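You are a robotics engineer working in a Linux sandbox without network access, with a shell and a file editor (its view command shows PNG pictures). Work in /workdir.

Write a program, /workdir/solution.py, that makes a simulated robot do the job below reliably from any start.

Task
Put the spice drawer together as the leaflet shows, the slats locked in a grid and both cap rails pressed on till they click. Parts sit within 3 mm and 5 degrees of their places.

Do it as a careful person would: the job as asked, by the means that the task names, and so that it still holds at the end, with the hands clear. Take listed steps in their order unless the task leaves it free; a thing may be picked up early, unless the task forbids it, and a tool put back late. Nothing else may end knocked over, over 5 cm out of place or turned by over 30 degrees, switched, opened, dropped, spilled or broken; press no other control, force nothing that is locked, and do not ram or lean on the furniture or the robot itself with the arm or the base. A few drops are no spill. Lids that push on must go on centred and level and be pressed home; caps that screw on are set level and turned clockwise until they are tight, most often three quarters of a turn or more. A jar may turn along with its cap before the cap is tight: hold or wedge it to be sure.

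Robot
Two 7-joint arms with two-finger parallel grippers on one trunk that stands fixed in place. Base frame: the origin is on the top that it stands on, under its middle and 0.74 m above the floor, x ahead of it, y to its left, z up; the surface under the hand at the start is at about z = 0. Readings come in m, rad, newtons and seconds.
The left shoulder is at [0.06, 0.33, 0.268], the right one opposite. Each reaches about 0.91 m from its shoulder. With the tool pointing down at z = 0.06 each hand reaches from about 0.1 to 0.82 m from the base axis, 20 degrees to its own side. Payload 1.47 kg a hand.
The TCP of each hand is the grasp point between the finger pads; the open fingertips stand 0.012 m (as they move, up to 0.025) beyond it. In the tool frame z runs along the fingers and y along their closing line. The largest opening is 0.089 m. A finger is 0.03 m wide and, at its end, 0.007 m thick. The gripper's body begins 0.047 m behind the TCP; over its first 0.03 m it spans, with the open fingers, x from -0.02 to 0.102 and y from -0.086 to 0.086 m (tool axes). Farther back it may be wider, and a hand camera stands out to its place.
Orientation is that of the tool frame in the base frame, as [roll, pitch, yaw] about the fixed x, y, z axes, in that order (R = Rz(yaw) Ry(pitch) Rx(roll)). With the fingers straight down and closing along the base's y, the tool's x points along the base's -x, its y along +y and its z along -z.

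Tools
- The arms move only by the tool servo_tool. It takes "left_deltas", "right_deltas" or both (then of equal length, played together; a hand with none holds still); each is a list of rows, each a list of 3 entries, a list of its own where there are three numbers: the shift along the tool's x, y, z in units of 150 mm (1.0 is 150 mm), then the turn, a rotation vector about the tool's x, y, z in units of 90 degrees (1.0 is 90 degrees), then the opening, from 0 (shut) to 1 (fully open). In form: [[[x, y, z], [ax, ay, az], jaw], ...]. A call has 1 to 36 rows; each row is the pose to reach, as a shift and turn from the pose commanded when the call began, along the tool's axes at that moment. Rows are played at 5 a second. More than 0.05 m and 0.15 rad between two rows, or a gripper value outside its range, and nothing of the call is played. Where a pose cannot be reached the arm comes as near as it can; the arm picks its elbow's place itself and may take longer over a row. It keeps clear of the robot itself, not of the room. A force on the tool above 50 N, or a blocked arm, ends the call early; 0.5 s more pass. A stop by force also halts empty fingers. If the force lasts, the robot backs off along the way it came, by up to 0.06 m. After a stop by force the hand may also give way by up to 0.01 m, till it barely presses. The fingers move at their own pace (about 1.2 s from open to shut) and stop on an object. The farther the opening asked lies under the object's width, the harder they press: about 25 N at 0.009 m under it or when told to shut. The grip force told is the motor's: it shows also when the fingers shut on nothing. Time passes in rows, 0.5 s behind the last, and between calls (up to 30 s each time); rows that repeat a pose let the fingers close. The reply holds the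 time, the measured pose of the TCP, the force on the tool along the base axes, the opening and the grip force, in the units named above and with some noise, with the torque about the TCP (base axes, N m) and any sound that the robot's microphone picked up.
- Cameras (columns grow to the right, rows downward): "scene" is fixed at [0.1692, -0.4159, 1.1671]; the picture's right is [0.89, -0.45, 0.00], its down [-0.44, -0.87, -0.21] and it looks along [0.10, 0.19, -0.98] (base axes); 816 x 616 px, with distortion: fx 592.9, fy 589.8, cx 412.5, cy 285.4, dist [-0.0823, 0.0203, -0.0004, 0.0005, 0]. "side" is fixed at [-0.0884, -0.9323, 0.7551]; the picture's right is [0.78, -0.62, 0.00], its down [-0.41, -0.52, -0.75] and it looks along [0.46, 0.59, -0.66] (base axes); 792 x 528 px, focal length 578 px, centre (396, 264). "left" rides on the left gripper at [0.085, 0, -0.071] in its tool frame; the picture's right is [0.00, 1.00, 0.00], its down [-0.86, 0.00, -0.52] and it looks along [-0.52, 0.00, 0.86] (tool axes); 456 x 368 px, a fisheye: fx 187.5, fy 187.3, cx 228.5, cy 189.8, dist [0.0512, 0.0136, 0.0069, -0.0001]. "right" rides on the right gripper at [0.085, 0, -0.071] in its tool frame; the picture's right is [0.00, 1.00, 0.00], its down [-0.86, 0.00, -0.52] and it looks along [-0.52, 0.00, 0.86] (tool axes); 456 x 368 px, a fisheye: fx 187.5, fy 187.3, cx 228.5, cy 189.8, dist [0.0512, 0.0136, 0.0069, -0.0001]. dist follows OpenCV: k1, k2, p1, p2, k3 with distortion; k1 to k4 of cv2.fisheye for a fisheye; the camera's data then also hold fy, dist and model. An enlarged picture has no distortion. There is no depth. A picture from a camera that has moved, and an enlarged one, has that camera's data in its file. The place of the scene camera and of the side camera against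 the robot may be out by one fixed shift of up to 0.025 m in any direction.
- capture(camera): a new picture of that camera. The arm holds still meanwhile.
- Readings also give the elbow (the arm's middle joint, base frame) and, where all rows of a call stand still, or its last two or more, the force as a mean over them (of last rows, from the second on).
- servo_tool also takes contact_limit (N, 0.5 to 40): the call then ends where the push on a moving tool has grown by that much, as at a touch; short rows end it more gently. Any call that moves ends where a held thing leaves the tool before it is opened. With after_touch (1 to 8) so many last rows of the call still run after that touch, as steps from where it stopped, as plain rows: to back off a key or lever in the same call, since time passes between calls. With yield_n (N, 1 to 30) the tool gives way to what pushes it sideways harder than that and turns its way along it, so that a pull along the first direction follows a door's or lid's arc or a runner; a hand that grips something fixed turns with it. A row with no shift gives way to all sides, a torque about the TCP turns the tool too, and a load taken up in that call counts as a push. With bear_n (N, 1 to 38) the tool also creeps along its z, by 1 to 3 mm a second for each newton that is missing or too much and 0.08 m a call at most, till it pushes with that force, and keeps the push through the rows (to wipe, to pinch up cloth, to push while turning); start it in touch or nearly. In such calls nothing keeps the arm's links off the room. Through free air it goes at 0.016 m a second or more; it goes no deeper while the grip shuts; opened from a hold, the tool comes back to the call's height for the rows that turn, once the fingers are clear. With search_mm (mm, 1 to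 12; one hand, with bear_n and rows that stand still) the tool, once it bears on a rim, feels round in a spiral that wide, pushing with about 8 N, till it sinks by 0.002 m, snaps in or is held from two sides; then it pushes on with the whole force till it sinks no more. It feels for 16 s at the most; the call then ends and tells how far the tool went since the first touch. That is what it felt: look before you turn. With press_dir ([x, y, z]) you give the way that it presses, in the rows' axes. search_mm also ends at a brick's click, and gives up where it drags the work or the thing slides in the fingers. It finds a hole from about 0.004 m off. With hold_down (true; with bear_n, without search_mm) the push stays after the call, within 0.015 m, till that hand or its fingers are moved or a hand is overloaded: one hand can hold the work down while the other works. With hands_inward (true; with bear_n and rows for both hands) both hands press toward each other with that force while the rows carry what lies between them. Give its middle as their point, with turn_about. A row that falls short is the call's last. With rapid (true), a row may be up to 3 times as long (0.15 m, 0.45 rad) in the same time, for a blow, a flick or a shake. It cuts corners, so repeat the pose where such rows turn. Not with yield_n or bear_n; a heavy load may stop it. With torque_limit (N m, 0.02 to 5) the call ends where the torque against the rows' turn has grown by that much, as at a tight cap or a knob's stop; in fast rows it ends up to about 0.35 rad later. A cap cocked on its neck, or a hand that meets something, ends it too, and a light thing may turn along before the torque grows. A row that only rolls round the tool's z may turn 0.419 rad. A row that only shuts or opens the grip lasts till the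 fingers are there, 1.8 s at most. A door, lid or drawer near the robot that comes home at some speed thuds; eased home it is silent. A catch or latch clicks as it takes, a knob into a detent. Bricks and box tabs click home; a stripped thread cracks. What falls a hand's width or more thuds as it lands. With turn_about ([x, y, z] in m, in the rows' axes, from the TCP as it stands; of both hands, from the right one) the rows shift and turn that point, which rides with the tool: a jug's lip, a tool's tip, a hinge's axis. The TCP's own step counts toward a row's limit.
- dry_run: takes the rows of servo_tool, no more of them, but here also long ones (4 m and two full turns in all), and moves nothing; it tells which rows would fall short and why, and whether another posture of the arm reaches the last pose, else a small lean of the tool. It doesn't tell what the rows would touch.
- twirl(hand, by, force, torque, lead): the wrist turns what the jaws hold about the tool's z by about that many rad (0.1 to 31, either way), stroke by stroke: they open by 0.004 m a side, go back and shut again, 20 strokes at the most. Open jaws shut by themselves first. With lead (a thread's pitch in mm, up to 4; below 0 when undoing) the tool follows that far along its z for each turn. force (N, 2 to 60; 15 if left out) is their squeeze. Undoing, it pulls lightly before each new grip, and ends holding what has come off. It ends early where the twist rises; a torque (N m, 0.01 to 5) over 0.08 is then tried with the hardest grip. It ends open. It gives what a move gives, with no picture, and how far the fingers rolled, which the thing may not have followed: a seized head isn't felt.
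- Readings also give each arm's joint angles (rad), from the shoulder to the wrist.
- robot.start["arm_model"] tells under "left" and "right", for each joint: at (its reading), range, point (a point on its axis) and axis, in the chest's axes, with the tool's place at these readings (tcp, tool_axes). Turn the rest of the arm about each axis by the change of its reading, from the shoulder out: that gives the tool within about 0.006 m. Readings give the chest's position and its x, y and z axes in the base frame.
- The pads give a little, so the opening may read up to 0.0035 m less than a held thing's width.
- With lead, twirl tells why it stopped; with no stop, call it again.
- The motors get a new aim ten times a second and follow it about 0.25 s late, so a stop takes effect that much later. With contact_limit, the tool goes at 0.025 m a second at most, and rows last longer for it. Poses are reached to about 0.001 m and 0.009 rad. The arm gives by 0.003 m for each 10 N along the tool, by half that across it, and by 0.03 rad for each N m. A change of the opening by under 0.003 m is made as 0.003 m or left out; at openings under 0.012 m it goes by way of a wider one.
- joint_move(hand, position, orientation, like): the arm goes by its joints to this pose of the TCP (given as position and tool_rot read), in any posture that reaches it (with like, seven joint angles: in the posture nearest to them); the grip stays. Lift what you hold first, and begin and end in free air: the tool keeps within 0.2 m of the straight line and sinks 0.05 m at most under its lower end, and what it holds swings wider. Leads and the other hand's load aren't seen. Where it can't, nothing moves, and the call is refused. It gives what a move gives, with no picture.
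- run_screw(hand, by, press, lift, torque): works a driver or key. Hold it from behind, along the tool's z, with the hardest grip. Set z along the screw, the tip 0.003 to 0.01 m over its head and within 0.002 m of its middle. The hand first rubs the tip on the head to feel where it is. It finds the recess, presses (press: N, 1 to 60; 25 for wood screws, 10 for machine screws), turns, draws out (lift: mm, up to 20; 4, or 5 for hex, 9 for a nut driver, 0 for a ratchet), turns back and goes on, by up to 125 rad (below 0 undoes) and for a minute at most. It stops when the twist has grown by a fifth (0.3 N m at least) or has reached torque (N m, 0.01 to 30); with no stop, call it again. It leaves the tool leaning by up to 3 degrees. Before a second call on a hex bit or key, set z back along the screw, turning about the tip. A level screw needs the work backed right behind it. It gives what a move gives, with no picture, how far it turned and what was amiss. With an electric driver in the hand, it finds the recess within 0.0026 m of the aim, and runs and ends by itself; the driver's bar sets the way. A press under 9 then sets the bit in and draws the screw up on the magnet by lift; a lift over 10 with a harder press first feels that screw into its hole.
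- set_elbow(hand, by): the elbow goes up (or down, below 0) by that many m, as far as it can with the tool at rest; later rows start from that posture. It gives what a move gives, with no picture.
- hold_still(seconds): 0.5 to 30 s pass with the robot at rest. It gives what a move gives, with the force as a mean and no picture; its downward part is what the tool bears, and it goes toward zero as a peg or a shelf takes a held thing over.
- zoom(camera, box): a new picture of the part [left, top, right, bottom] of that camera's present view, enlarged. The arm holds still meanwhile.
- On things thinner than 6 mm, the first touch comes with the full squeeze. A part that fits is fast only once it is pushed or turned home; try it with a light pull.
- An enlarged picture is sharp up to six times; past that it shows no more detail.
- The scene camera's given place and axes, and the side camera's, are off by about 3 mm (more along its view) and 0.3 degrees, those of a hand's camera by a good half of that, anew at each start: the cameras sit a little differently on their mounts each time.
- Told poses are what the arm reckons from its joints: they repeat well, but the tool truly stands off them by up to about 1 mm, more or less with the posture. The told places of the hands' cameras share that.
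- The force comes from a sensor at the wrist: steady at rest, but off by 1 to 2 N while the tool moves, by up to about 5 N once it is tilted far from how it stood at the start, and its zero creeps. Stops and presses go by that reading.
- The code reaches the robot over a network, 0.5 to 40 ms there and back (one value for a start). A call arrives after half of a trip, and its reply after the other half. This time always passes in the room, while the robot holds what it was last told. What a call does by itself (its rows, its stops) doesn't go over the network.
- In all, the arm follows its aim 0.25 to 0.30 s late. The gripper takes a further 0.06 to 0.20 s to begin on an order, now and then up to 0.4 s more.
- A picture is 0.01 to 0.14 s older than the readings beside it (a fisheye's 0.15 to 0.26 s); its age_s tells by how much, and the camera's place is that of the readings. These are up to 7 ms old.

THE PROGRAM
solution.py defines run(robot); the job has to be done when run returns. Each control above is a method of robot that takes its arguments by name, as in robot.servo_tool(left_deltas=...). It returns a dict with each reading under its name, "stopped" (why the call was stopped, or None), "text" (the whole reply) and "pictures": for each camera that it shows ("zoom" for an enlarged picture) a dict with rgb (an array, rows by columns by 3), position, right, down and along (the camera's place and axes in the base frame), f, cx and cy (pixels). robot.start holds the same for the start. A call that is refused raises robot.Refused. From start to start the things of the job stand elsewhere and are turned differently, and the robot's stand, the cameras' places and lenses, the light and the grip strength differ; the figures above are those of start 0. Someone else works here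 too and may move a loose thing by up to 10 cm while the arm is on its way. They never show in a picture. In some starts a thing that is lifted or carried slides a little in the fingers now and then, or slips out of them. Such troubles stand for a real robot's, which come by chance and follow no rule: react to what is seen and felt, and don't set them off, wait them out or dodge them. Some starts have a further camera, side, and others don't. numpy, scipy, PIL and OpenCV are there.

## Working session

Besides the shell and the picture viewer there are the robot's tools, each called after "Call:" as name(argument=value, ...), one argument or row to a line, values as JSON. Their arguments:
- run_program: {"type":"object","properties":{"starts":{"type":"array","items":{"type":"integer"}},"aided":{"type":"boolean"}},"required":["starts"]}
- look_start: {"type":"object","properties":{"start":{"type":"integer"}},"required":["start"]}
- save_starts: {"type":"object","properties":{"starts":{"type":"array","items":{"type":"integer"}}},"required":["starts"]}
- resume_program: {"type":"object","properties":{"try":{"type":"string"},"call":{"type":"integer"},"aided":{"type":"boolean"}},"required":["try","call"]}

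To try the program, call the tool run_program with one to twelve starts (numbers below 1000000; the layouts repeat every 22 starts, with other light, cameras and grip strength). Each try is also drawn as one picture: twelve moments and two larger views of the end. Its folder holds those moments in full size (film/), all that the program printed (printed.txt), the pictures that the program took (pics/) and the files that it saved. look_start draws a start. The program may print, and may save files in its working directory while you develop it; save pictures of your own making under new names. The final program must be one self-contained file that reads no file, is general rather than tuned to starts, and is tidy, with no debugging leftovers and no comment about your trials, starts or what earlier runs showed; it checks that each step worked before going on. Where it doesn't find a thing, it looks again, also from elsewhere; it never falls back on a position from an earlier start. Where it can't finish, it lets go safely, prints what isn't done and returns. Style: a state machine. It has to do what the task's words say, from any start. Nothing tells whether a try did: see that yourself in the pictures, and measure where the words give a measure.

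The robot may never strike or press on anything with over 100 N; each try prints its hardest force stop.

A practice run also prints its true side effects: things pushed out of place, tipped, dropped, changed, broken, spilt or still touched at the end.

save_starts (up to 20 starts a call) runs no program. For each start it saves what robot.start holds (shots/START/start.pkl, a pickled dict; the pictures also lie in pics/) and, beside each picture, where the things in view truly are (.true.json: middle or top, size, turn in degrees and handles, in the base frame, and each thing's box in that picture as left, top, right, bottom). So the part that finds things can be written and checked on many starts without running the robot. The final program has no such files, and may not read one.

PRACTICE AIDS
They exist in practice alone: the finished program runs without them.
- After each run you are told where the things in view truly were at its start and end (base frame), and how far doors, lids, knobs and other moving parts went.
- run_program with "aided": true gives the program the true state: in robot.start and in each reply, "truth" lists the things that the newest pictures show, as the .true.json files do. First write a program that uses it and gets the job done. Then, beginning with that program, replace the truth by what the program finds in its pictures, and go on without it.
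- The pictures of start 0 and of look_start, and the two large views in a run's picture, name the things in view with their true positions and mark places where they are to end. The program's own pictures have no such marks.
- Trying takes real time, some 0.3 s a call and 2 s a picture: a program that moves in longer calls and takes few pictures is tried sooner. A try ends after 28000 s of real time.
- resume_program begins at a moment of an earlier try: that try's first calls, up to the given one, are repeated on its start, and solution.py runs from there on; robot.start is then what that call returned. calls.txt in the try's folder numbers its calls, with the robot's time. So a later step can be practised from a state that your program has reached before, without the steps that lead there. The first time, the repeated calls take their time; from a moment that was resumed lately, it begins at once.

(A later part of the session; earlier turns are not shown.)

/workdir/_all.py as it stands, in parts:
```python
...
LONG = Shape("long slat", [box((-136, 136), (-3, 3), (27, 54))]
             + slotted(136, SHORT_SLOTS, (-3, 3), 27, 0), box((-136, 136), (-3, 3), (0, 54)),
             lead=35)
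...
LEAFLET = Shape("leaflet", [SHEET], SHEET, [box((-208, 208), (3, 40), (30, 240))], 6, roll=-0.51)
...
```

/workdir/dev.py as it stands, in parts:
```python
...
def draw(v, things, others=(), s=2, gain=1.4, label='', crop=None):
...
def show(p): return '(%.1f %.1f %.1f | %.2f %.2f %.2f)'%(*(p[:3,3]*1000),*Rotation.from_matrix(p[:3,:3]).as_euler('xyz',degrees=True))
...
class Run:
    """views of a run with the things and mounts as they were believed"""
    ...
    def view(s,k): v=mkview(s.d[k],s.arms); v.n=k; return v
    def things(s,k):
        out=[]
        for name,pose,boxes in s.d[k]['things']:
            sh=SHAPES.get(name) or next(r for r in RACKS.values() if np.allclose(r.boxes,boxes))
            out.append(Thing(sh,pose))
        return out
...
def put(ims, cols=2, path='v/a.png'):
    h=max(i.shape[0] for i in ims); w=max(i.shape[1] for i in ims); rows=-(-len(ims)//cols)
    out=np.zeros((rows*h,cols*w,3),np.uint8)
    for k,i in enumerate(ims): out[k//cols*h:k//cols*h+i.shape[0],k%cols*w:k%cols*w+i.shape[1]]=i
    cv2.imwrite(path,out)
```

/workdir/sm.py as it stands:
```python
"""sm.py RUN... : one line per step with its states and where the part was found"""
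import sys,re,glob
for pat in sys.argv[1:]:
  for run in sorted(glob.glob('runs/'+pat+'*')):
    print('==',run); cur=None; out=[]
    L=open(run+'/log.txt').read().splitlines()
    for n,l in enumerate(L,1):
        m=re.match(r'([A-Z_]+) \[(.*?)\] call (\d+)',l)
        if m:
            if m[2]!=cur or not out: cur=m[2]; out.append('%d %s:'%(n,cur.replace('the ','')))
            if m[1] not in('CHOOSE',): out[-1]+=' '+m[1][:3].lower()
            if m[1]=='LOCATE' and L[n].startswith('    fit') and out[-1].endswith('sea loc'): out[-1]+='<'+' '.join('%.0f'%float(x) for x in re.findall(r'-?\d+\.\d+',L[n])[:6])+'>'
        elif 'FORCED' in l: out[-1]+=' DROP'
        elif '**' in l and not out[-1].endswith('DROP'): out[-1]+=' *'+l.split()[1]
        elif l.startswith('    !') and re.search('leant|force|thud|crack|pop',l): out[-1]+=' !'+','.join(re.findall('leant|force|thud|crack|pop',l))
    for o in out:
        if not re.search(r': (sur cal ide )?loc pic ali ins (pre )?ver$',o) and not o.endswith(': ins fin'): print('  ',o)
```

```bash
cd /workdir; python sm.py 041 | cut -c1-900; grep -v "sup 0.[0-4]" runs/041_start20/log.txt | grep -v "fit leaf\|fit cap\|fit fr\|feel False" | cut -c1-190 | head -90
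```

```text
== runs/041_start20
   1 far long slat: han han res loc sea loc<473 164 9 90 0 125> pic han ali ins ali ins ali ins ali ins ali ins ali ins ali ins ali ins ali *Blocked rec sur cal ide sur ide loc !thud sea loc<533 -201 1 -29 -0 87> pic sea sea sea sea sea sea fin
HAND_OVER [the far long slat] call 582 t=1214 cpu=0
    grasp right q 3 along 110 open 78 w 54.1 (110.0 12.1 27.0 | 90.00 0.00 0.00)
HAND_OVER [the far long slat] call 595 t=1248 cpu=2
    grasp right q 3 along 110 open 78 w 54.1 (110.0 12.1 27.0 | 90.00 0.00 0.00)
RESTAGE [the far long slat] call 609 t=1279 cpu=3
LOCATE [the far long slat] call 616 t=1304 cpu=9
SEARCH [the far long slat] call 622 t=1326 cpu=10
    fit long slat v3-9 (472.9 163.2 9.3 | 90.21 0.40 124.76) step [ 0.  -1.4 -0.1 32.8  1.9 17.1] sup 0.82 end 0.70 n 2075 ev 970
    fit long slat v3-9 (517.3 193.9 9.0 | -89.53 0.22 124.75) step [-0.1  0.   0.   4.6  0.3 -3.1] sup 0.71 end 0.42 n 2075 ev 744
    fit long slat v3-9 (472.9 163.2 9.1 | 90.00 0.29 124.75) step [-0.  -0.1 -0.   0.  -0.2  1.9] sup 0.82 end 0.70 n 2076 ev 970
      misfit [435.5 -18.2]
LOCATE [the far long slat] call 642 t=1360 cpu=31
    fit long slat v10-10 (473.1 163.5 9.2 | 90.00 0.26 124.76) step [0.1 0.1 0.4 0.  0.1 0.5] sup 0.78 end 0.53 n 193 ev 82
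PICK [the far long slat] call 645 t=1390 cpu=32
    grasp left q 3 along 70 open 78 w 54.1 (70.0 18.9 27.0 | -90.00 0.00 180.00)
HAND_OVER [the far long slat] call 651 t=1400 cpu=32
    grasp right q 0 along -35 open 30 w 6.0 (-35.0 0.0 52.8 | 180.00 0.00 180.00)
ALIGN [the far long slat] call 671 t=1446 cpu=33
    fit long slat v12-12 (343.7 -179.6 118.3 | -0.09 0.07 90.40) step [ 0.   0.5 -1.5 -0.   0.   1.2] sup 0.81 end 0.02 n 58 ev 27
INSERT [the far long slat] call 675 t=1457 cpu=33
      feel True (348.3 -179.1 78.9 | 0.20 -0.33 90.17) [ 0.1  -0.2   0.3   0.04  0.11  0.02]
      feel True (348.7 -178.7 78.5 | 0.09 -0.33 90.17) [ 0.   -0.3   0.8   0.03  0.15  0.  ]
      feel True (348.7 -178.5 78.4 | 0.20 -0.33 90.17) [ 0.8   0.   -0.2   0.03  0.12  0.  ]
ALIGN [the far long slat] call 685 t=1470 cpu=33
    fit long slat v14-14 (342.2 -177.7 120.1 | 0.20 -0.36 90.24) step [ 0.8 -0.3 -0.6 -0.  -0.6  1.2] sup 0.81 end 0.38 n 59 ev 27
INSERT [the far long slat] call 688 t=1472 cpu=33
      feel True (348.8 -178.0 78.8 | 0.38 -0.36 90.01) [-0.4   0.1   0.7   0.07  0.13  0.08]
      feel True (348.8 -177.5 78.5 | 0.49 -0.36 90.12) [-0.4  -0.1   0.8   0.06  0.16  0.1 ]
      feel True (348.8 -177.3 78.7 | 0.72 -0.48 90.12) [-0.5  -0.2   0.9   0.03  0.14  0.04]
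ALIGN [the far long slat] call 698 t=1486 cpu=34
    fit long slat v16-16 (342.7 -177.6 120.7 | 0.72 -0.32 90.16) step [0.1 0.2 0.  0.  0.9 0.7] sup 0.87 end 0.39 n 58 ev 30
INSERT [the far long slat] call 701 t=1488 cpu=34
ALIGN [the far long slat] call 707 t=1496 cpu=34
    fit long slat v18-18 (342.2 -177.7 120.8 | 0.66 -0.25 90.15) step [-0.1  0.4 -0.   0.   1.1 -0.3] sup 0.85 end 0.40 n 58 ev 29
INSERT [the far long slat] call 710 t=1498 cpu=34
ALIGN [the far long slat] call 722 t=1514 cpu=34
    fit long slat v20-20 (342.8 -178.4 118.2 | 0.89 -0.74 90.35) step [-1.3 -0.2 -2.6 -0.  -2.4  1.6] sup 0.86 end 0.45 n 59 ev 30
INSERT [the far long slat] call 725 t=1517 cpu=34
      feel True (347.8 -181.0 53.4 | 0.78 -0.39 90.24) [ 0.3  -0.3   0.4  -0.07 -0.02  0.1 ]
      feel True (347.8 -181.1 52.9 | 0.78 -0.05 90.24) [-0.3   0.2   1.   -0.06  0.    0.01]
      feel True (347.8 -181.1 52.2 | 0.78 0.07 90.24) [-0.3   0.2   0.7  -0.08  0.01  0.02]
ALIGN [the far long slat] call 738 t=1535 cpu=34
    fit long slat v22-22 (342.8 -177.2 120.3 | 0.78 -0.11 90.26) step [-0.1  0.  -1.1  0.  -1.   0.5] sup 0.88 end 0.45 n 60 ev 32
INSERT [the far long slat] call 741 t=1537 cpu=34
      feel True (348.0 -180.4 63.4 | 0.89 -0.57 90.26) [ 0.   -0.7  -0.2   0.02  0.02  0.03]
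ALIGN [the far long slat] call 757 t=1558 cpu=34
    fit long slat v24-24 (343.2 -177.8 119.6 | 0.89 -0.68 90.27) step [-0.2 -0.1 -1.  -0.  -2.   0.1] sup 0.87 end 0.46 n 61 ev 32
INSERT [the far long slat] call 760 t=1561 cpu=34
      feel True (349.7 -178.5 76.2 | 0.49 -0.11 89.70) [-0.2  -0.7   0.9  -0.03  0.05 -0.09]
      feel True (350.1 -178.2 76.1 | 0.55 -0.11 89.58) [ 0.1  -0.3   0.4   0.03  0.02 -0.07]
      feel True (350.6 -178.2 75.7 | 0.60 -0.22 89.41) [-0.3  -0.7   1.4  -0.02  0.07 -0.05]
ALIGN [the far long slat] call 771 t=1576 cpu=35
    fit long slat v26-26 (346.8 -177.3 120.8 | 0.61 -0.11 89.86) step [-0.2  0.1  0.4  0.  -0.1 -0.2] sup 0.87 end 0.44 n 60 ev 31
INSERT [the far long slat] call 774 t=1578 cpu=35
      feel True (351.6 -177.3 75.2 | 0.49 -0.40 90.49) [ 0.3  -0.1   0.2  -0.01  0.04 -0.01]
      feel True (352.8 -176.6 74.6 | 0.20 -0.57 90.66) [ 1.   -0.3   0.1  -0.01 -0.01  0.03]
      feel True (355.9 -175.7 73.6 | -0.27 -1.02 91.18) [ 0.3  -0.4   1.4  -0.02  0.04  0.03]
ALIGN [the far long slat] call 785 t=1593 cpu=35
    short right 9 (351.9 -211.2 178.4 | -179.68 0.69 -89.21) of (342.4 -213.7 178.8 | 180.00 -0.39 -90.15) q [-0.03, -0.524, 0.391, 2.644, 0.241, 0.993, 1.738] 
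    ** Blocked ['(280.1 560.0 330.2 | 179.68 0.06 -0.11)', '(351.9 -211.2 178.4 | -179.68 0.69 -89.21)']
RECOVER [the far long slat] call 786 t=1596 cpu=35
SURVEY [the far long slat] call 788 t=1598 cpu=35
CALIBRATE [the far long slat] call 821 t=1663 cpu=36
    mounts ['(0.3 0.1 1.3 | -0.05 0.06 0.09)', '(-2.0 1.3 -2.6 | -0.02 -0.06 -0.05)'] (315.3 -179.8 0.0 | 0.00 0.00 0.08)
IDENTIFY [the far long slat] call 840 t=1712 cpu=37
SURVEY [the far long slat] call 840 t=1712 cpu=46
IDENTIFY [the far long slat] call 874 t=1792 cpu=46
    fit long slat v50-63 (524.5 188.0 2.0 | 90.53 0.04 -55.70) step [  0.5  -0.    0.8 -48.7  -0.2  -8.3] sup 0.66 end 0.66 n 1858 ev 571
    fit long slat v50-63 (480.0 157.4 1.5 | -89.62 0.07 -55.70) step [ 0.1 -0.   0.  -2.7  0.   0.5] sup 0.50 end 0.28 n 1960 ev 300
    fit long slat v50-63 (524.5 187.9 1.9 | 90.00 0.09 -55.69) step [ 0.   0.1  0.   0.   0.2 -0.9] sup 0.66 end 0.66 n 1855 ev 568
CHOOSE [the far long slat] call 874 t=1792 cpu=62
LOCATE [the far long slat] call 874 t=1792 cpu=62
    ! right heard: thud
SEARCH [the far long slat] call 877 t=1816 cpu=63
    fit long slat v65-71 (335.8 -141.4 65.2 | 97.20 13.75 -52.30) step [ -0.6   2.8   0.1 125.5   1.1   8.7] sup 0.76 end 0.65 n 1911 ev 788
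    fit long slat v65-71 (292.4 -172.8 58.3 | -81.48 13.60 -52.32) step [ 0.  -0.3  0.  23.1 -0.1 -2.7] sup 0.64 end 0.33 n 1889 ev 550
    fit long slat v65-71 (335.8 -141.4 65.5 | 97.85 13.44 -52.33) step [ -0.   -5.1   0.3  84.5   7.1 -25.3] sup 0.76 end 0.64 n 1907 ev 787
    fit long slat v65-71 (292.4 -172.7 58.2 | -81.25 13.48 -52.33) step [ 0.  -0.2 -0.  15.7  0.1  0.7] sup 0.64 end 0.33 n 1883 ev 547
    fit long slat v65-71 (335.8 -141.3 65.2 | -97.30 -13.56 127.68) step [   0.3    0.5   -0.1 -148.7   -6.7  -13.5] sup 0.76 end 0.65 n 1910 ev 788
    fit long slat v65-71 (292.4 -172.7 58.2 | 81.38 -13.52 127.67) step [ -0.    0.3   0.  -23.1  -0.   -0.7] sup 0.64 end 0.33 n 1884 ev 547
    fit long slat v65-71 (335.8 -141.5 65.9 | 98.80 13.50 -52.32) step [  -0.4   -0.5   -0.1 -103.    -7.4   -9.6] sup 0.76 end 0.64 n 1896 ev 782
    fit long slat v65-71 (292.4 -172.7 58.1 | -81.12 13.49 -52.33) step [ 0.  -0.3 -0.   1.5  0.1 -0.1] sup 0.64 end 0.33 n 1883 ev 547
    fit long slat v65-71 (335.8 -141.4 65.9 | -98.67 -13.32 127.66) step [ -0.6   4.2   0.5  43.   -0.8 -33. ] sup 0.76 end 0.63 n 1902 ev 778
    fit long slat v65-71 (292.4 -172.6 58.1 | 81.10 -13.43 127.66) step [-0.1  0.2 -0.  -3.9 -0.2  2. ] sup 0.64 end 0.33 n 1883 ev 545
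    fit long slat v65-71 (335.8 -141.3 65.4 | -97.63 -13.46 127.67) step [  -0.4    4.8   -0.3 -117.2   -7.6  -24. ] sup 0.76 end 0.64 n 1909 ev 788
    fit long slat v65-71 (292.4 -172.7 58.2 | 81.30 -13.49 127.67) step [ -0.    0.2   0.  -18.7  -0.1   0.5] sup 0.64 end 0.33 n 1882 ev 547
      misfit [184.   -7.6]
LOCATE [the far long slat] call 897 t=1849 cpu=84
    fit long slat v72-72 (533.2 -201.1 1.4 | -29.18 -0.25 87.16) step [-0.5  0.9 -0.4  4.7  0.7  1.5] sup 0.74 end 0.80 n 257 ev 99
PICK [the far long slat] call 900 t=1878 cpu=86
```

View /workdir/runs/041_start20/film.png

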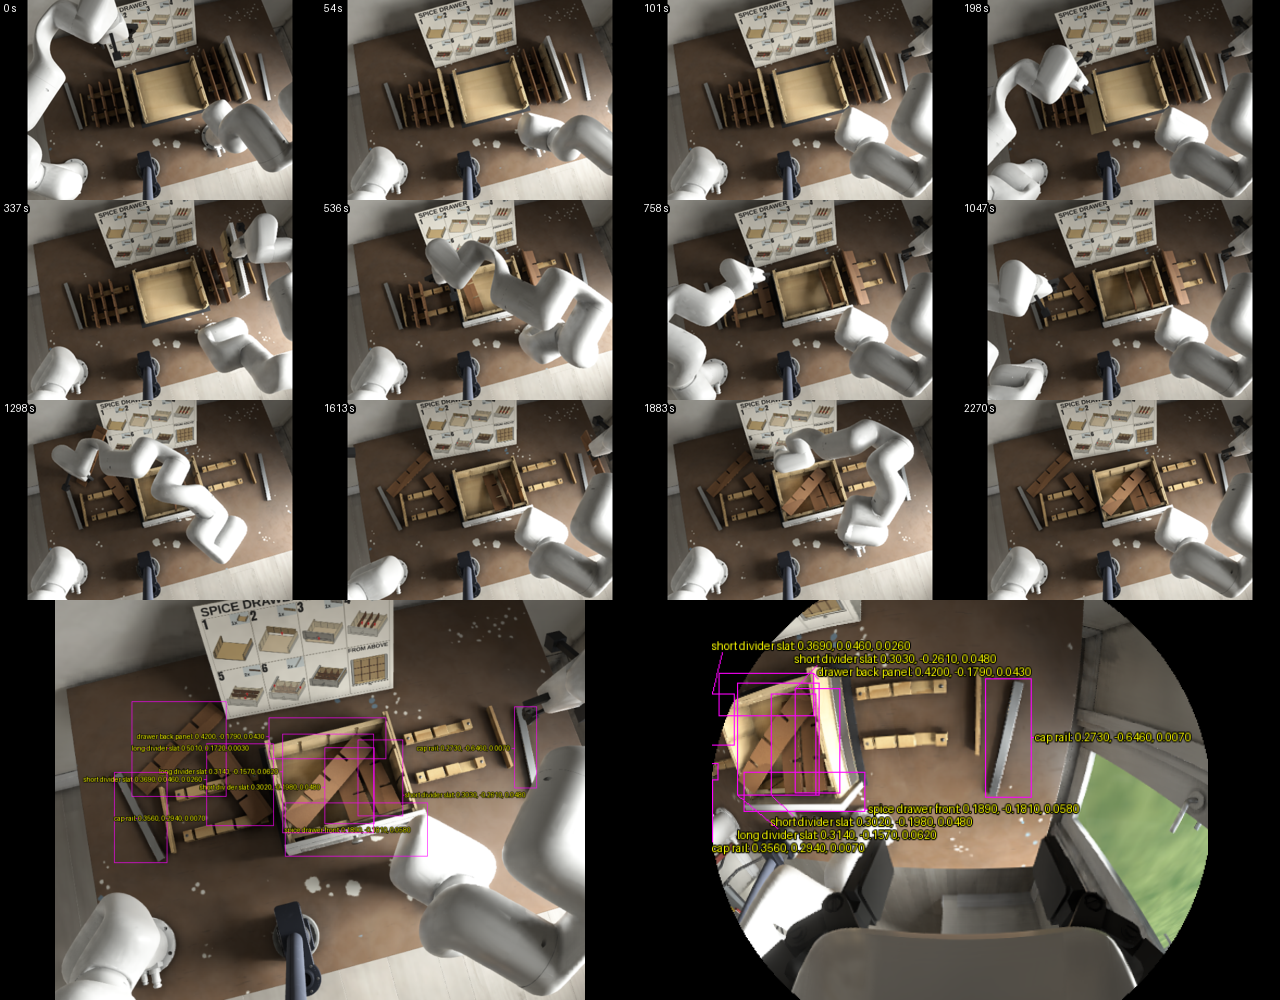

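```bash
cd /workdir; sed -n '/SEARCH.*call 877/,/PICK/p' runs/041_start20/log.txt | cut -c1-150 | grep -v "sup 0.[0-3]" | tail -22; sed -n '/IDENTIFY.*call 840/,/CHOOSE/p' runs/041_start20/log.txt | grep -c leaflet;  python - <<'E'
from dev import *
r=Run('runs/041_start20'); ims=[]
print([(t.shape.name,show(t.pose)) for t in r.things(72) if t.shape in (LEAFLET,LONG)])
for k in (67,72):
    v=r.view(k); T=r.things(72); L=[t for t in T if t.shape is LONG]
    im=draw(v,L,T,s=2,label=str(k)); f=640/im.shape[1]; ims.append(cv2.resize(im,None,fx=f,fy=f))
put(ims)
E
```

```text
    fit leaflet v65-71 (193.0 -206.8 107.5 | 109.31 0.12 -89.85) step [-1.   1.4 -0.3 -8.4  0.1 -0.2] sup 0.58 end 0.08 n 1009 ev 233
    fit leaflet v65-71 (193.1 -208.3 107.7 | -110.17 0.12 90.20) step [ -2.    2.   -0.4 -15.   -2.3   3.7] sup 0.50 end 0.15 n 1641 ev 244
    fit leaflet v65-71 (-85.7 -209.5 5.3 | -69.83 -0.12 -89.80) step [ 2.   2.   0.4 15.  -2.3 -3.8] sup 0.50 end 0.15 n 1641 ev 244
    fit leaflet v65-71 (-87.6 -207.5 10.3 | 70.89 -0.10 90.15) step [-0.2  0.5  0.1  3.4  0.2 -0.5] sup 0.56 end 0.07 n 1057 ev 218
    fit leaflet v65-71 (365.5 -179.7 60.5 | -20.54 9.51 -53.12) step [ 1.8 -0.2  0.1 -7.6 27.4  9. ] sup 0.42 end 0.29 n 701 ev 50
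    fit leaflet v65-71 (367.7 -183.1 60.2 | -20.50 10.78 -52.91) step [ 2.3 -0.4  0.2 -0.  19.5 11.2] sup 0.45 end 0.30 n 696 ev 71
    fit leaflet v65-71 (482.9 -162.6 332.9 | 159.31 10.97 -53.12) step [ 0.4 -0.   0.2 -2.7 -4.5  2.2] sup 0.58 end 0.29 n 214 ev 50
    fit leaflet v65-71 (482.2 -162.4 333.4 | -159.53 -10.89 127.11) step [-0.2 -0.1 -0.  -0.5  1.7 -1. ] sup 0.45 end 0.29 n 694 ev 71
    fit leaflet v65-71 (245.8 -114.1 80.6 | -12.53 -14.16 127.48) step [ 0.8  1.5 -2.9 -4.9  5.8 -0.3] sup 0.55 end 0.27 n 434 ev 88
    fit leaflet v65-71 (246.1 -114.6 79.4 | -12.63 -13.85 127.50) step [ 1.4  0.6 -1.  -1.7  5.1  1.5] sup 0.56 end 0.26 n 433 ev 89
    fit leaflet v65-71 (247.2 -113.8 79.5 | 13.22 13.81 -52.32) step [-0.  -0.1 -0.   9.6 -0.   3.1] sup 0.53 end 0.12 n 163 ev 30
    fit leaflet v65-71 (235.6 -210.0 360.3 | 166.77 -13.81 127.68) step [ 0.  -0.1  0.  -9.8 -0.  -3.1] sup 0.53 end 0.12 n 163 ev 30
    fit leaflet v65-71 (236.3 -209.0 360.7 | -167.31 13.80 -52.48) step [-0.3  0.2  0.2  1.   0.9 -0.4] sup 0.56 end 0.27 n 433 ev 91
    fit leaflet v65-71 (193.0 -209.0 107.4 | 109.10 0.12 -89.85) step [ -1.9   0.1  -8.6 -33.9   5.2  -1.7] sup 0.58 end 0.08 n 1008 ev 232
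    fit leaflet v65-71 (193.0 -203.6 107.6 | 108.57 0.05 -89.83) step [-0.9  1.6 -0.3 -9.2  0.8  1.1] sup 0.58 end 0.07 n 1012 ev 233
    fit leaflet v65-71 (193.1 -205.0 107.8 | -110.17 0.09 90.19) step [ -1.7   4.   -0.7 -27.9  -1.1   2.1] sup 0.49 end 0.13 n 1644 ev 233
    fit leaflet v65-71 (-85.7 -204.3 5.4 | -69.83 -0.10 -89.81) step [-0.1  3.9  0.7 28.  -1.2 -2.2] sup 0.49 end 0.12 n 1649 ev 228
    fit leaflet v65-71 (-88.8 -204.6 14.0 | 71.63 -0.03 90.17) step [-0.3  0.5  0.1  3.4  0.1 -0.2] sup 0.56 end 0.07 n 1060 ev 220
      misfit [184.   -7.6]
LOCATE [the far long slat] call 897 t=1849 cpu=84
    fit long slat v72-72 (533.2 -201.1 1.4 | -29.18 -0.25 87.16) step [-0.5  0.9 -0.4  4.7  0.7  1.5] sup 0.74 end 0.80 n 257 ev 99
PICK [the far long slat] call 900 t=1878 cpu=86
0
[('long slat', '(524.5 187.9 3.2 | 90.00 0.09 -55.69)'), ('long slat', '(534.0 -200.7 2.2 | -29.44 -0.32 87.11)')]
```

View /workdir/v/a.png

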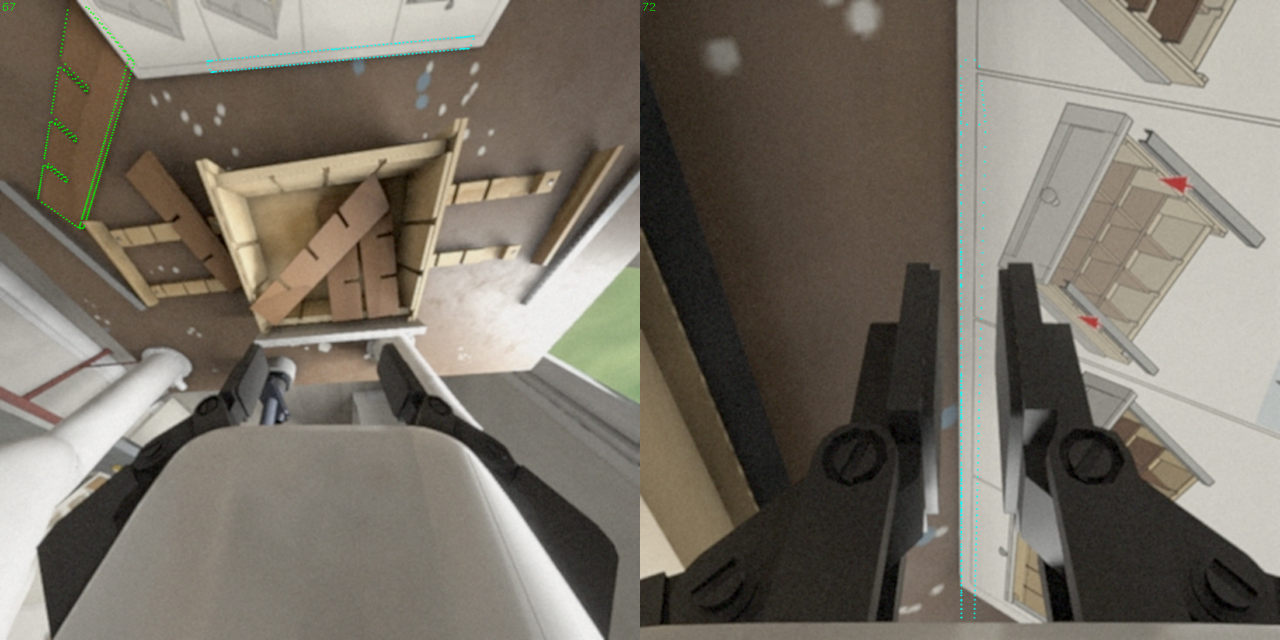

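```bash
cd /workdir && ls && wc -l src/*.py && cat build.sh && ls runs | tail -20
```

```text
_all.py
aided.py
build.sh
cases.py
collect.py
dev.py
drop.py
drops_1.pkl
drops_2.pkl
ed.py
kin.py
lg.sh
lib.py
log.txt
mkresume.py
ph.py
pics
res.sh
runs
shots
sm.py
solution.py
src
src_bak1
src_bak2
src_bak3
src_bak4
src_bak5
src_bak6
srch.py
start0
stuck.py
t1.py
t10.py
t11.py
t12.py
t13.py
t14.py
t14b.py
t15.py
t16.py
t17.py
t18.py
t19.py
t2.py
t20.py
t21.py
t22.py
t23.py
t24.py
t25.py
t3.py
t4.py
t5.py
t6.py
t7.py
t8.py
t9.py
tail_dev.py
tail_drop.py
tail_try.py
v
view.py
  221 src/a_geometry.py
  108 src/b_shapes.py
  233 src/c_vision.py
  272 src/d_search.py
  265 src/e_arm.py
   72 src/f_grasps.py
  821 src/g_job.py
 1992 total
#!/bin/bash
# build.sh [extra files]: concatenates the sources into solution.py
cd /workdir
cat src/*.py "$@" > solution.py
030_start14
031_start1
032_start14
033_start14
034_start3
035_start8
036_start22
036_start25
036_start35
036_start36
037_start10
037_start13
037_start17
037_start20
037_start3
037_start5
038_start10
039_start3
040_start5
041_start20
```

```bash
cd /workdir && cat src/g_job.py | sed -n 1,420p
```

```text
# ---------------------------------------------------------------- the leaflet and the bench

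class Step(NamedTuple):
    """A step of the leaflet. seat is the part's place in the frame's axes, x away from the robot;
    entrance is how high over that place the part first meets what takes it."""
    name: str
    shape: Shape
    seat: np.ndarray
    entrance: float


def step_of(name, shape, place, yaw, meets):
    return Step(name, shape, pose_of(np.array(place) * MM, (0, 0, yaw)), (meets - place[2]) * MM)


STEPS = ([step_of("the back panel", BACK, (PANEL_AT, 0, FLOOR_TOP), PI / 2, WALL_TOP),
          step_of("the front", FRONT, (-PANEL_AT, 0, FLOOR_TOP), -PI / 2, WALL_TOP)]
         + [step_of(f"the {side} short slat", SHORT, (0, y, FLOOR_TOP), 0, PANEL_TOP)
            for side, y in zip(("right", "middle", "left"), SHORT_AT)]
         + [step_of(f"the {side} long slat", LONG, (x, 0, FLOOR_TOP), PI / 2, WALL_TOP)
            for side, x in zip(("far", "near"), LONG_AT)]
         + [step_of(f"the {side} cap rail", RAIL, (0, y, RAIL_FOOT), 0, WALL_TOP)
            for side, y in (("right", -WALL_AT), ("left", WALL_AT))])
KIT = [LEAFLET, FRONT, BACK, LONG, LONG, RAIL, RAIL, SHORT, SHORT, SHORT, BATTEN, BATTEN]
TOURS = {"left": (0.43, -0.125), "right": (-0.68, -0.125)}  # the range of y that each hand surveys


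def core_corners(thing):
    return apply(thing.pose, list(itertools.product(*thing.shape.core.T)))


def ends_of(shape):
    """The two ends of a part's foot, in its axes."""
    return np.array([(x, 0, 0) for x in shape.core[:, 0]])


def flips_of(shape):
    """The turns that leave a part as it was."""
    return [np.eye(4)] + [pose_of(turn=(0, 0, PI))] * (not shape.sided)


def resting_spread(part):
    """The doubt in a resting part's pose: it is mostly level, along the table."""
    upright = np.abs(part.pose[2, :3])
    roll = 0.03 * (abs(cant(part.pose)) > 0.02)
    return spread_of(2.5 - 1.8 * upright, 0.003 + 0.012 * upright + (roll, 0, 0))


class Bench:
    """What is known of the things on the table, and the moves and looks among them.

    fitted holds the parts that are built in, each with its place in the frame's axes.
    """

    def __init__(self, robot):
        self.arms = [Arm(robot, name) for name in ("left", "right")]
        self.frame, self.fixtures, self.parts, self.fitted = None, [], [], {}

    def things(self, *left_out):
        return [thing for thing in [self.frame] + self.fixtures + self.parts
                if thing and thing not in left_out]

    def room(self, left_out, *more):
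        """The solid that hands and their loads keep off: the things, the table, the arms' feet."""
        return solid_of([*self.things(left_out), *more, *[arm.foot for arm in self.arms], TABLE])

    def partner(self, arm):
        return self.arms[arm is self.arms[0]]

    def nearest_arms(self, position):
        return sorted(self.arms, key=lambda arm: np.linalg.norm(position[:2] - arm.shoulder))

    def move(self, arm, goal):
        """Up, across at the least height that is clear, and down to the goal; the way across
        bows outwards where it would pass near the other arm."""
        partner, height = self.partner(arm), max(arm.aim[2, 3], goal[2, 3])
        start = raised(arm.aim, height - arm.aim[2, 3])
        across = [start] + arm.sweep(start, raised(goal, height - goal[2, 3]))
        bowed = [pose_of((min(0.07, 0.005 * len(across)) * np.sin(share), 0, 0)) @ pose
                 for share, pose in zip(np.linspace(0, PI, len(across)), across)]
        limb, room = solid_of([partner.upper_arm]), self.room(arm.held, partner.hand)
        across = max(across, bowed, key=lambda path: arm.gaps(path, limb).mean())
        widest, best = -np.inf, across
        for rise in np.arange(0, 0.25, 0.02):
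            path = [raised(pose, rise) for pose in across]
            gap = arm.gaps(map(arm.drawn_in, path), room).min()
            if gap > widest + MM:
                widest, best = gap, path
            if gap == CLEARANCE:
                break
        arm.go(line(arm.aim, best[0], 0.02) + best + best[-1:] + line(best[-1], goal, 0.025))

    def park(self, arm):
        if distance(arm.aim, arm.home) > 0.01:
            self.move(arm, arm.home)
            arm.straighten()

    def views_from(self, arm, poses, points):
        """Views of some points from the poses, or from as near to them as the arm gets."""
        self.park(self.partner(arm))
        views = []
        for pose in poses:
            try:
                self.move(arm, arm.kept_in_reach(pose))
            except Blocked:
                if np.linalg.norm(arm.load[:3]) > 10 or "force" in arm.stopped:
                    raise
            views.append(arm.look(points))
        return views

    def ring(self, arm, middle, height, radius, count=4):
        """Views of the surroundings of a point from all sides."""
        wrists = np.linspace(0.25, 1.75, count)[::1 if arm.split(arm.aim)[0] < PI else -1] * PI
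        poses = [hand_pose((*middle[:2], height + 0.03 * (k % 2)), arm.bearing(middle) + wrist)
                 for k, wrist in enumerate(wrists)]
        points = [(middle[0] + radius * np.cos(turn), middle[1] + radius * np.sin(turn), 0.05)
                  for turn in np.arange(8) * PI / 4]
        return self.views_from(arm, poses, points)

    def tour(self, height=0.33):
        """Views of the whole table: each hand goes over its half in a zigzag."""
        views = []
        for arm in sorted(self.arms, key=lambda arm: distance(arm.aim, arm.home)):
            self.park(arm)
        for arm in self.arms:
            for k, y in enumerate(np.linspace(*TOURS[arm.name], 7)):
                pose = hand_pose((0.27 + 0.18 * (k % 2), y, height), arm.side * PI / 2)
                points = [(x, y + aside * arm.side, 0.03)
                          for x in (0.12, 0.58) for aside in (-0.24, 0.2)]
                views += self.views_from(arm, [pose], points)
        return views

    def place_frame(self, pose):
        """Sets the frame on the table, facing the robot; the fitted parts go with it."""
        self.frame.pose = pose_of((*pose[:2, 3], 0), (0, 0, heading(pose) + PI * (pose[0, 0] < 0)))
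        for part, place in self.fitted.items():
            part.pose = self.frame.pose @ place

    def refit_frame(self, views):
        """Measures the frame anew; tells whether the views show it near its last place."""
        for spread in (spread_of((1.5, 1.5, 0.02), (1e-4, 1e-4, 0.006)),
                       spread_of((8, 8, 0.02), (1e-4, 1e-4, 0.04))):
            fit = Fit(self.frame, views, self.things(self.frame), spread)
            if fit.support > 0.45:
                self.place_frame(fit.pose)
                return True
        return False

    def add(self, things):
        """Takes in things that were found; a part that stands just over the table is in a rack."""
        for thing in things:
            (self.fixtures if thing.shape is BATTEN else self.parts).append(thing)
            standing = thing.pose[2, 2] > 0.99 and abs(thing.pose[2, 3] - RACK_FOOT * MM) < 0.0025
            if standing and thing.shape in RACKS:
                self.fixtures.append(Thing(RACKS[thing.shape], thing.pose))

    def missing(self):
        shapes = list(KIT)
        for thing in self.things():
            if thing.shape in shapes:
                shapes.remove(thing.shape)
        return shapes

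    def look_for(self, shape, views, hints):
        """Finds a part that has got away, and the loose parts whose place it has taken. hints are
        poses at which it may be; the last of them is the one that it had before."""
        doubted = []
        for part in self.parts:
            if part not in self.fitted:
                fit = Fit(part, views, self.things(part), spread_of(2, (0.04, 0.01, 0.01)))
                if fit.seen > 200 and not fit.good:
                    doubted.append(part)
        found = Finder(views, self.things(*doubted), hints[-1]).find([shape], hints=hints)
        self.parts += found
        for part in doubted:
            if solid_of([part]).gap(solid_of(found)) < -0.004:
                self.parts.remove(part)
                self.parts += Finder(views, self.things(), part.pose).find([part.shape], sure=True)
        return found

    def seat_of(self, part, step):
        """A step's seat, the way round that is nearest to the part."""
        return min((self.frame.pose @ step.seat @ flip for flip in flips_of(part.shape)),
                   key=lambda seat: angle_between(seat, part.pose))

    def misfit(self, part, step):
        """How far a part's ends are from their places: along the table, and too high."""
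        ends = ends_of(part.shape) + (0, 0, 0.02)
        miss = apply(part.pose, ends) - apply(self.seat_of(part, step), ends)
        return np.array([np.linalg.norm(miss[:, :2], axis=1).max(), miss[:, 2].max()])

    def measure(self, part, step, views, needed=0.5):
        """Measures a part in or near its seat; tells whether the views show it well enough."""
        others = self.things(part)
        free = Fit(part, views, others, spread_of((1.5, 1.2, 3), (0.01, 0.015, 0.006)))
        seated = Fit(Thing(part.shape, self.seat_of(part, step)), views, others,
                     spread_of((1, 0.8, 0.5), 0.003))
        fit = seated if seated.support > free.support - BENEFIT else free
        if fit.support > needed:
            part.pose = fit.pose
        return fit.support > needed


# ---------------------------------------------------------------- planning for one part

WORKSPACE = np.array([(0.14, -0.72), (0.66, 0.38)])  # where a part may be put down
HOVER = 0.03  # a part's height over its entrance while it is aligned
STAND_OFF = 0.06  # a hand's distance from a part while it takes a last look
OFF_MIDDLE = 0.051  # how far from its middle a part may be held while it is fitted
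MEETING = np.array([0.34, 0.0, 0.27])  # where one hand passes a part to the other
HANDS_APART = 0.012
RUN_UP = 0.012  # the fingers' way till they meet a part that they push


class Planner(Bench):
    """Chooses grasps, pushes, hand-overs and resting places for the part of the present step.

    arm and grasp hold the part or are about to; flip is the way round in which they can bring it
    to its seat, or None; spoilt holds poses of the tool at which a grasp has failed.
    """

    def __init__(self, robot):
        super().__init__(robot)
        self.steps, self.spoilt = list(STEPS), []
        self.arm = self.part = self.grasp = self.flip = None

    @property
    def step(self):
        return self.steps[0]

    def target(self, flip):
        """Where the step's part belongs; a short slat follows the panels' play in their grooves."""
        seat = self.step.seat
        if self.step.shape is SHORT:
            back, front = (place[1, 3] for place in list(self.fitted.values())[:2])
            seat = (pose_of((0, (back + front) / 2, 0)) @ seat
                    @ pose_of(turn=(0, 0, (back - front) / (2 * PANEL_AT * MM))))
        return self.frame.pose @ seat @ flip

    def spares(self):
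        """The other loose parts that would do for this step, the nearest to its seat first."""
        loose = [part for part in self.parts if part is not self.part and part not in self.fitted]
        return sorted((part for part in loose if part.shape is self.step.shape),
                      key=lambda part: distance(part.pose, self.frame.pose @ self.step.seat))

    def seat_flip(self, arm, grasp):
        """The way round in which this grasp can bring the part to its seat, if there is one."""
        if grasp.quarter or abs(grasp.along) > OFF_MIDDLE:
            return None
        room, wrist = self.room(self.part), arm.split(self.part.pose @ grasp.pose)[0]
        flips = [flip for flip in flips_of(self.part.shape)
                 if arm.may_reach(self.target(flip) @ grasp.pose)
                 and grasp.clears(self.target(flip), room)]
        return min(flips, default=None,
                   key=lambda flip: abs(arm.split(self.target(flip) @ grasp.pose)[0] - wrist))

    def room_round(self, pose):
        """The room for taking the part at a pose; one that lies flat but on nothing known is taken
        to lie on its like."""
        shape, room = self.part.shape, self.room(self.part, BEYOND)
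        if abs(pose[2, 1]) < 0.98 or Solid((pose, shape.boxes)).gap(room) < 0.004:
            return room
        beneath = raised(pose, -np.ptp(shape.levels(pose)) - MM)
        return self.room(self.part, BEYOND, Obstacle(beneath, shape.boxes))

    def options(self, pose):
        """The arms and grasps that may take the part at a pose, the best first; those that bring
        a joint near its stop come last."""
        room, grasps, ranking, cramped = self.room_round(pose), [], [], []
        for quarter, slant in itertools.product(range(4), SLANTS):
            steep = (pose @ rolled(quarter * PI / 2 + slant))[2, 2]
            for grasp in grasps_of(self.part.shape, quarter, slant) if steep > 0.5 else ():
                tool = pose @ grasp.pose
                detour = 2 if quarter else 4 * (abs(grasp.along) > OFF_MIDDLE)
                cost = grasp.cost + 6 * (1 - steep) + detour + 0.3 * (tool[0, 0] < 0)
                arms = self.nearest_arms(apply(tool, (0, 0, -WRIST_OFFSET[1])))
                ranking += [(cost + 3 * rank, len(grasps), arm) for rank, arm in enumerate(arms)]
                grasps.append(grasp)
        clear = cache(lambda number: grasps[number].clears(pose, room))
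        for _, number, arm in sorted(ranking):
            tool = pose @ grasps[number].pose
            if (all(distance(tool, old) > 0.015 for old in self.spoilt)
                    and arm.may_reach(tool, 0.13) and clear(number)):
                if arm.at_ease(tool):
                    yield arm, grasps[number]
                else:
                    cramped.append((arm, grasps[number]))
        yield from cramped

    def plan(self):
        """Chooses the arm and the grasp for the part as it lies; tells whether there are any."""
        for arm, grasp in itertools.islice(self.options(self.part.pose), 40):
            tool, flip = self.part.pose @ grasp.pose, self.seat_flip(arm, grasp.lifted)
            seat = [] if flip is None else [raised(self.target(flip) @ grasp.lifted.pose, height)
                                            for height in (self.step.entrance + HOVER, 0)]
            self.park(self.partner(arm))
            if arm.can_reach([backed(tool, STAND_OFF), tool] + seat):
                self.arm, self.grasp, self.flip = arm, grasp, flip
                return True
        return False

    def pokes(self, way):
        """Poses of the shut fingers a little behind the part's end, to push it a level way."""
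        part, yaw = self.part, np.arctan2(way[1], way[0])
        end = -np.sign(way @ part.pose[:3, 0]) * part.shape.high[0]
        for roll, lean, share, aside, turn in itertools.product(
                (0, 0.25, -0.25, 0.45, -0.45), (0, 0.25, 0.45), (0.5, 0.2, 0.8),
                (0, 0.011, -0.011), (PI / 2, -PI / 2)):
            spot = apply(part.pose, part.shape.core.mean(axis=0) * (0, 1, 2 * share) + (end, 0, 0))
            spot[2] = max(spot[2] - 0.008, 0.0045 + 0.007 * lean + 0.0155 * abs(roll))
            yield (pose_of(spot, (0, 0, yaw))
                   @ pose_of((-0.02 - 0.02 * lean, aside, 0), (roll, 0, 0))
                   @ pose_of(turn=(0, lean, 0)) @ hand_pose((0, 0, tip_reach(0)), turn))

    def drags(self, way):
        """Poses of the shut fingers just over a part that lies flat, to draw it a level way."""
        part, yaw = self.part, np.arctan2(way[1], way[0])
        low, high = part.shape.levels(part.pose)
        ahead = way * np.ptp(apply(part.pose, part.shape.corners) @ way) / 4
        for along, turn in itertools.product((0, 0.03, -0.03), np.arange(4) * PI / 2):
            x, y, _ = part.middle + ahead + along * part.pose[:3, 0]
            if high - low < 0.025:
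                yield hand_pose((x, y, high + tip_reach(0) + 2.5 * MM), yaw + turn)

    def pushes(self):
        """The ways to push the part lengthwise or to drag it sideways, first those after which it
        can be gripped. Each is an arm, the fingers' first pose, their shift and if it is a drag."""
        part, room, whole = self.part, self.room(self.part, BEYOND), self.room(None, BEYOND)
        snug, hand, stirs = min(Solid(part.placed).gap(room), 0) - 2 * MM, hand_boxes(0), []
        for length, side in itertools.product((0.04, 0.055, 0.07, 0.085), (0, 2, 1, 3)):
            way = pose_of(turn=(0, 0, heading(part.pose) + side * PI / 2))[:3, 0]
            shifts = [pose_of(share * length * way) for share in (0.3, 0.6, 0.9, 1)]
            if Solid(*[(shift @ part.pose, part.shape.boxes) for shift in shifts]).gap(room) < snug:
                continue
            shift, drag = pose_of((length + RUN_UP) * way), side % 2 == 1
            pushes = [(arm, tips, shift, drag) for tips in (self.drags if drag else self.pokes)(way)
                      if Solid((tips, hand), (backed(tips, 0.03), hand)).gap(whole) > 1.5 * MM
                      and Solid((shifts[1] @ tips, hand), (shift @ tips, hand)).gap(room) > 1.5 * MM
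                      for arm in self.nearest_arms(part.middle) if arm.may_reach(tips)]
            if pushes and any(self.options(shifts[2] @ part.pose)):
                yield from pushes[:8]
            else:
                stirs += pushes[:8]
        yield from stirs

    def free_place(self):
        """The tool's nearest pose over a place on the table with room for its load and itself."""
        arm, shape, widest, best = self.arm, self.part.shape, 0, self.arm.aim
        others = solid_of(self.things(self.part) + [each.foot for each in self.arms])
        depth, yaw = shape.levels(HAND_DOWN @ arm.hold)[0], arm.split(arm.aim)[1]
        spots = np.array(list(itertools.product(*[np.arange(*ends, 0.015) for ends in WORKSPACE.T],
                                                np.arange(-2, 3) * PI / 4)))
        remoteness = np.linalg.norm(spots * (1, 1, 0.1) - (*arm.aim[:2, 3], 0), axis=1)
        for x, y, turn in spots[np.argsort(remoteness)]:
            tool = hand_pose((x, y, -depth), yaw + turn)
            ends, above = apply(tool @ arm.hold, ends_of(shape))[:, :2], raised(tool, 0.15)
            if ((ends == np.clip(ends, *WORKSPACE)).all() and arm.may_reach(tool, 0.5)
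                    and distance(above, arm.kept_in_reach(above)) < MM):
                gap = arm.gaps([tool], others)[0]
                if gap > widest:
                    widest, best = gap, raised(tool, 0.025)
                if gap == CLEARANCE:
                    break
        return best

    def meetings(self):
        """The ways to pass the held part on, a right angle nearer to its top: each is the pose of
        the hand that gives, the other hand's grasp and the way round to the seat."""
        giver, taker, ways = self.arm, self.partner(self.arm), {}
        grasps = [grasp for quarter in ((0,) if self.grasp.quarter % 2 else (1, 3))
                  for grasp in grasps_of(self.part.shape, quarter)]
        for grasp, yaw in itertools.product(sorted(grasps, key=lambda grasp: grasp.cost), (PI, 0)):
            offered = rolled(-giver.side * PI / 4) @ hand_pose((0, 0, 0), yaw)
            taken, kind = offered @ giver.hold @ grasp.pose, (grasp.quarter, grasp.pose[0, 0] > 0)
            hands = [Solid((pose, hand_boxes(width)), (pose, finger_boxes(width + 0.024)))
                     for pose, width in ((offered, giver.width), (taken, grasp.width))]
            if kind not in ways and taken[2, 2] < -0.5 and hands[0].gap(hands[1]) > HANDS_APART:
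                flip = self.seat_flip(taker, grasp)
                if grasp.quarter or flip is not None:
                    ways[kind] = pose_of(-taken[:3, 3] / 2) @ offered, grasp, flip
        for turn, (offered, grasp, flip) in itertools.product((0, 0.5, -0.5, 1, -1), ways.values()):
            offered = pose_of(MEETING, (0, 0, turn)) @ offered
            if giver.may_reach(offered) and taker.may_reach(offered @ giver.hold @ grasp.pose):
                yield offered, grasp, flip

    def hover(self, inwards=0.0):
        """The tool's pose that holds the part over its seat, or drawn in by a share from there."""
        target = self.target(self.flip)
        shift = inwards * (self.frame.pose - target)[:2, 3]
        return pose_of((*shift, self.step.entrance + HOVER)) @ target @ inverse(self.arm.hold)


# ---------------------------------------------------------------- the state machine

VISITS = 12  # how often one step may enter the same state
NUDGES = ((0, 0), (0.8, 0), (0, 1.3), (0, -1.3), (1.5, 0), (-0.9, 0), (0.8, 2), (0.8, -2))  # mm
SEATED = np.array([0.004, 0.003])  # the largest misfit, as measured, of a part in its seat


class State(Enum):
    SURVEY = auto()
    CALIBRATE = auto()
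    IDENTIFY = auto()
    CHOOSE = auto()
    LOCATE = auto()
    SEARCH = auto()
    DISLODGE = auto()
    PICK = auto()
    RESTAGE = auto()
    HAND_OVER = auto()
    ALIGN = auto()
    INSERT = auto()
    PRESS = auto()
    VERIFY = auto()
    RECOVER = auto()
    INSPECT = auto()
    FINISH = auto()
```

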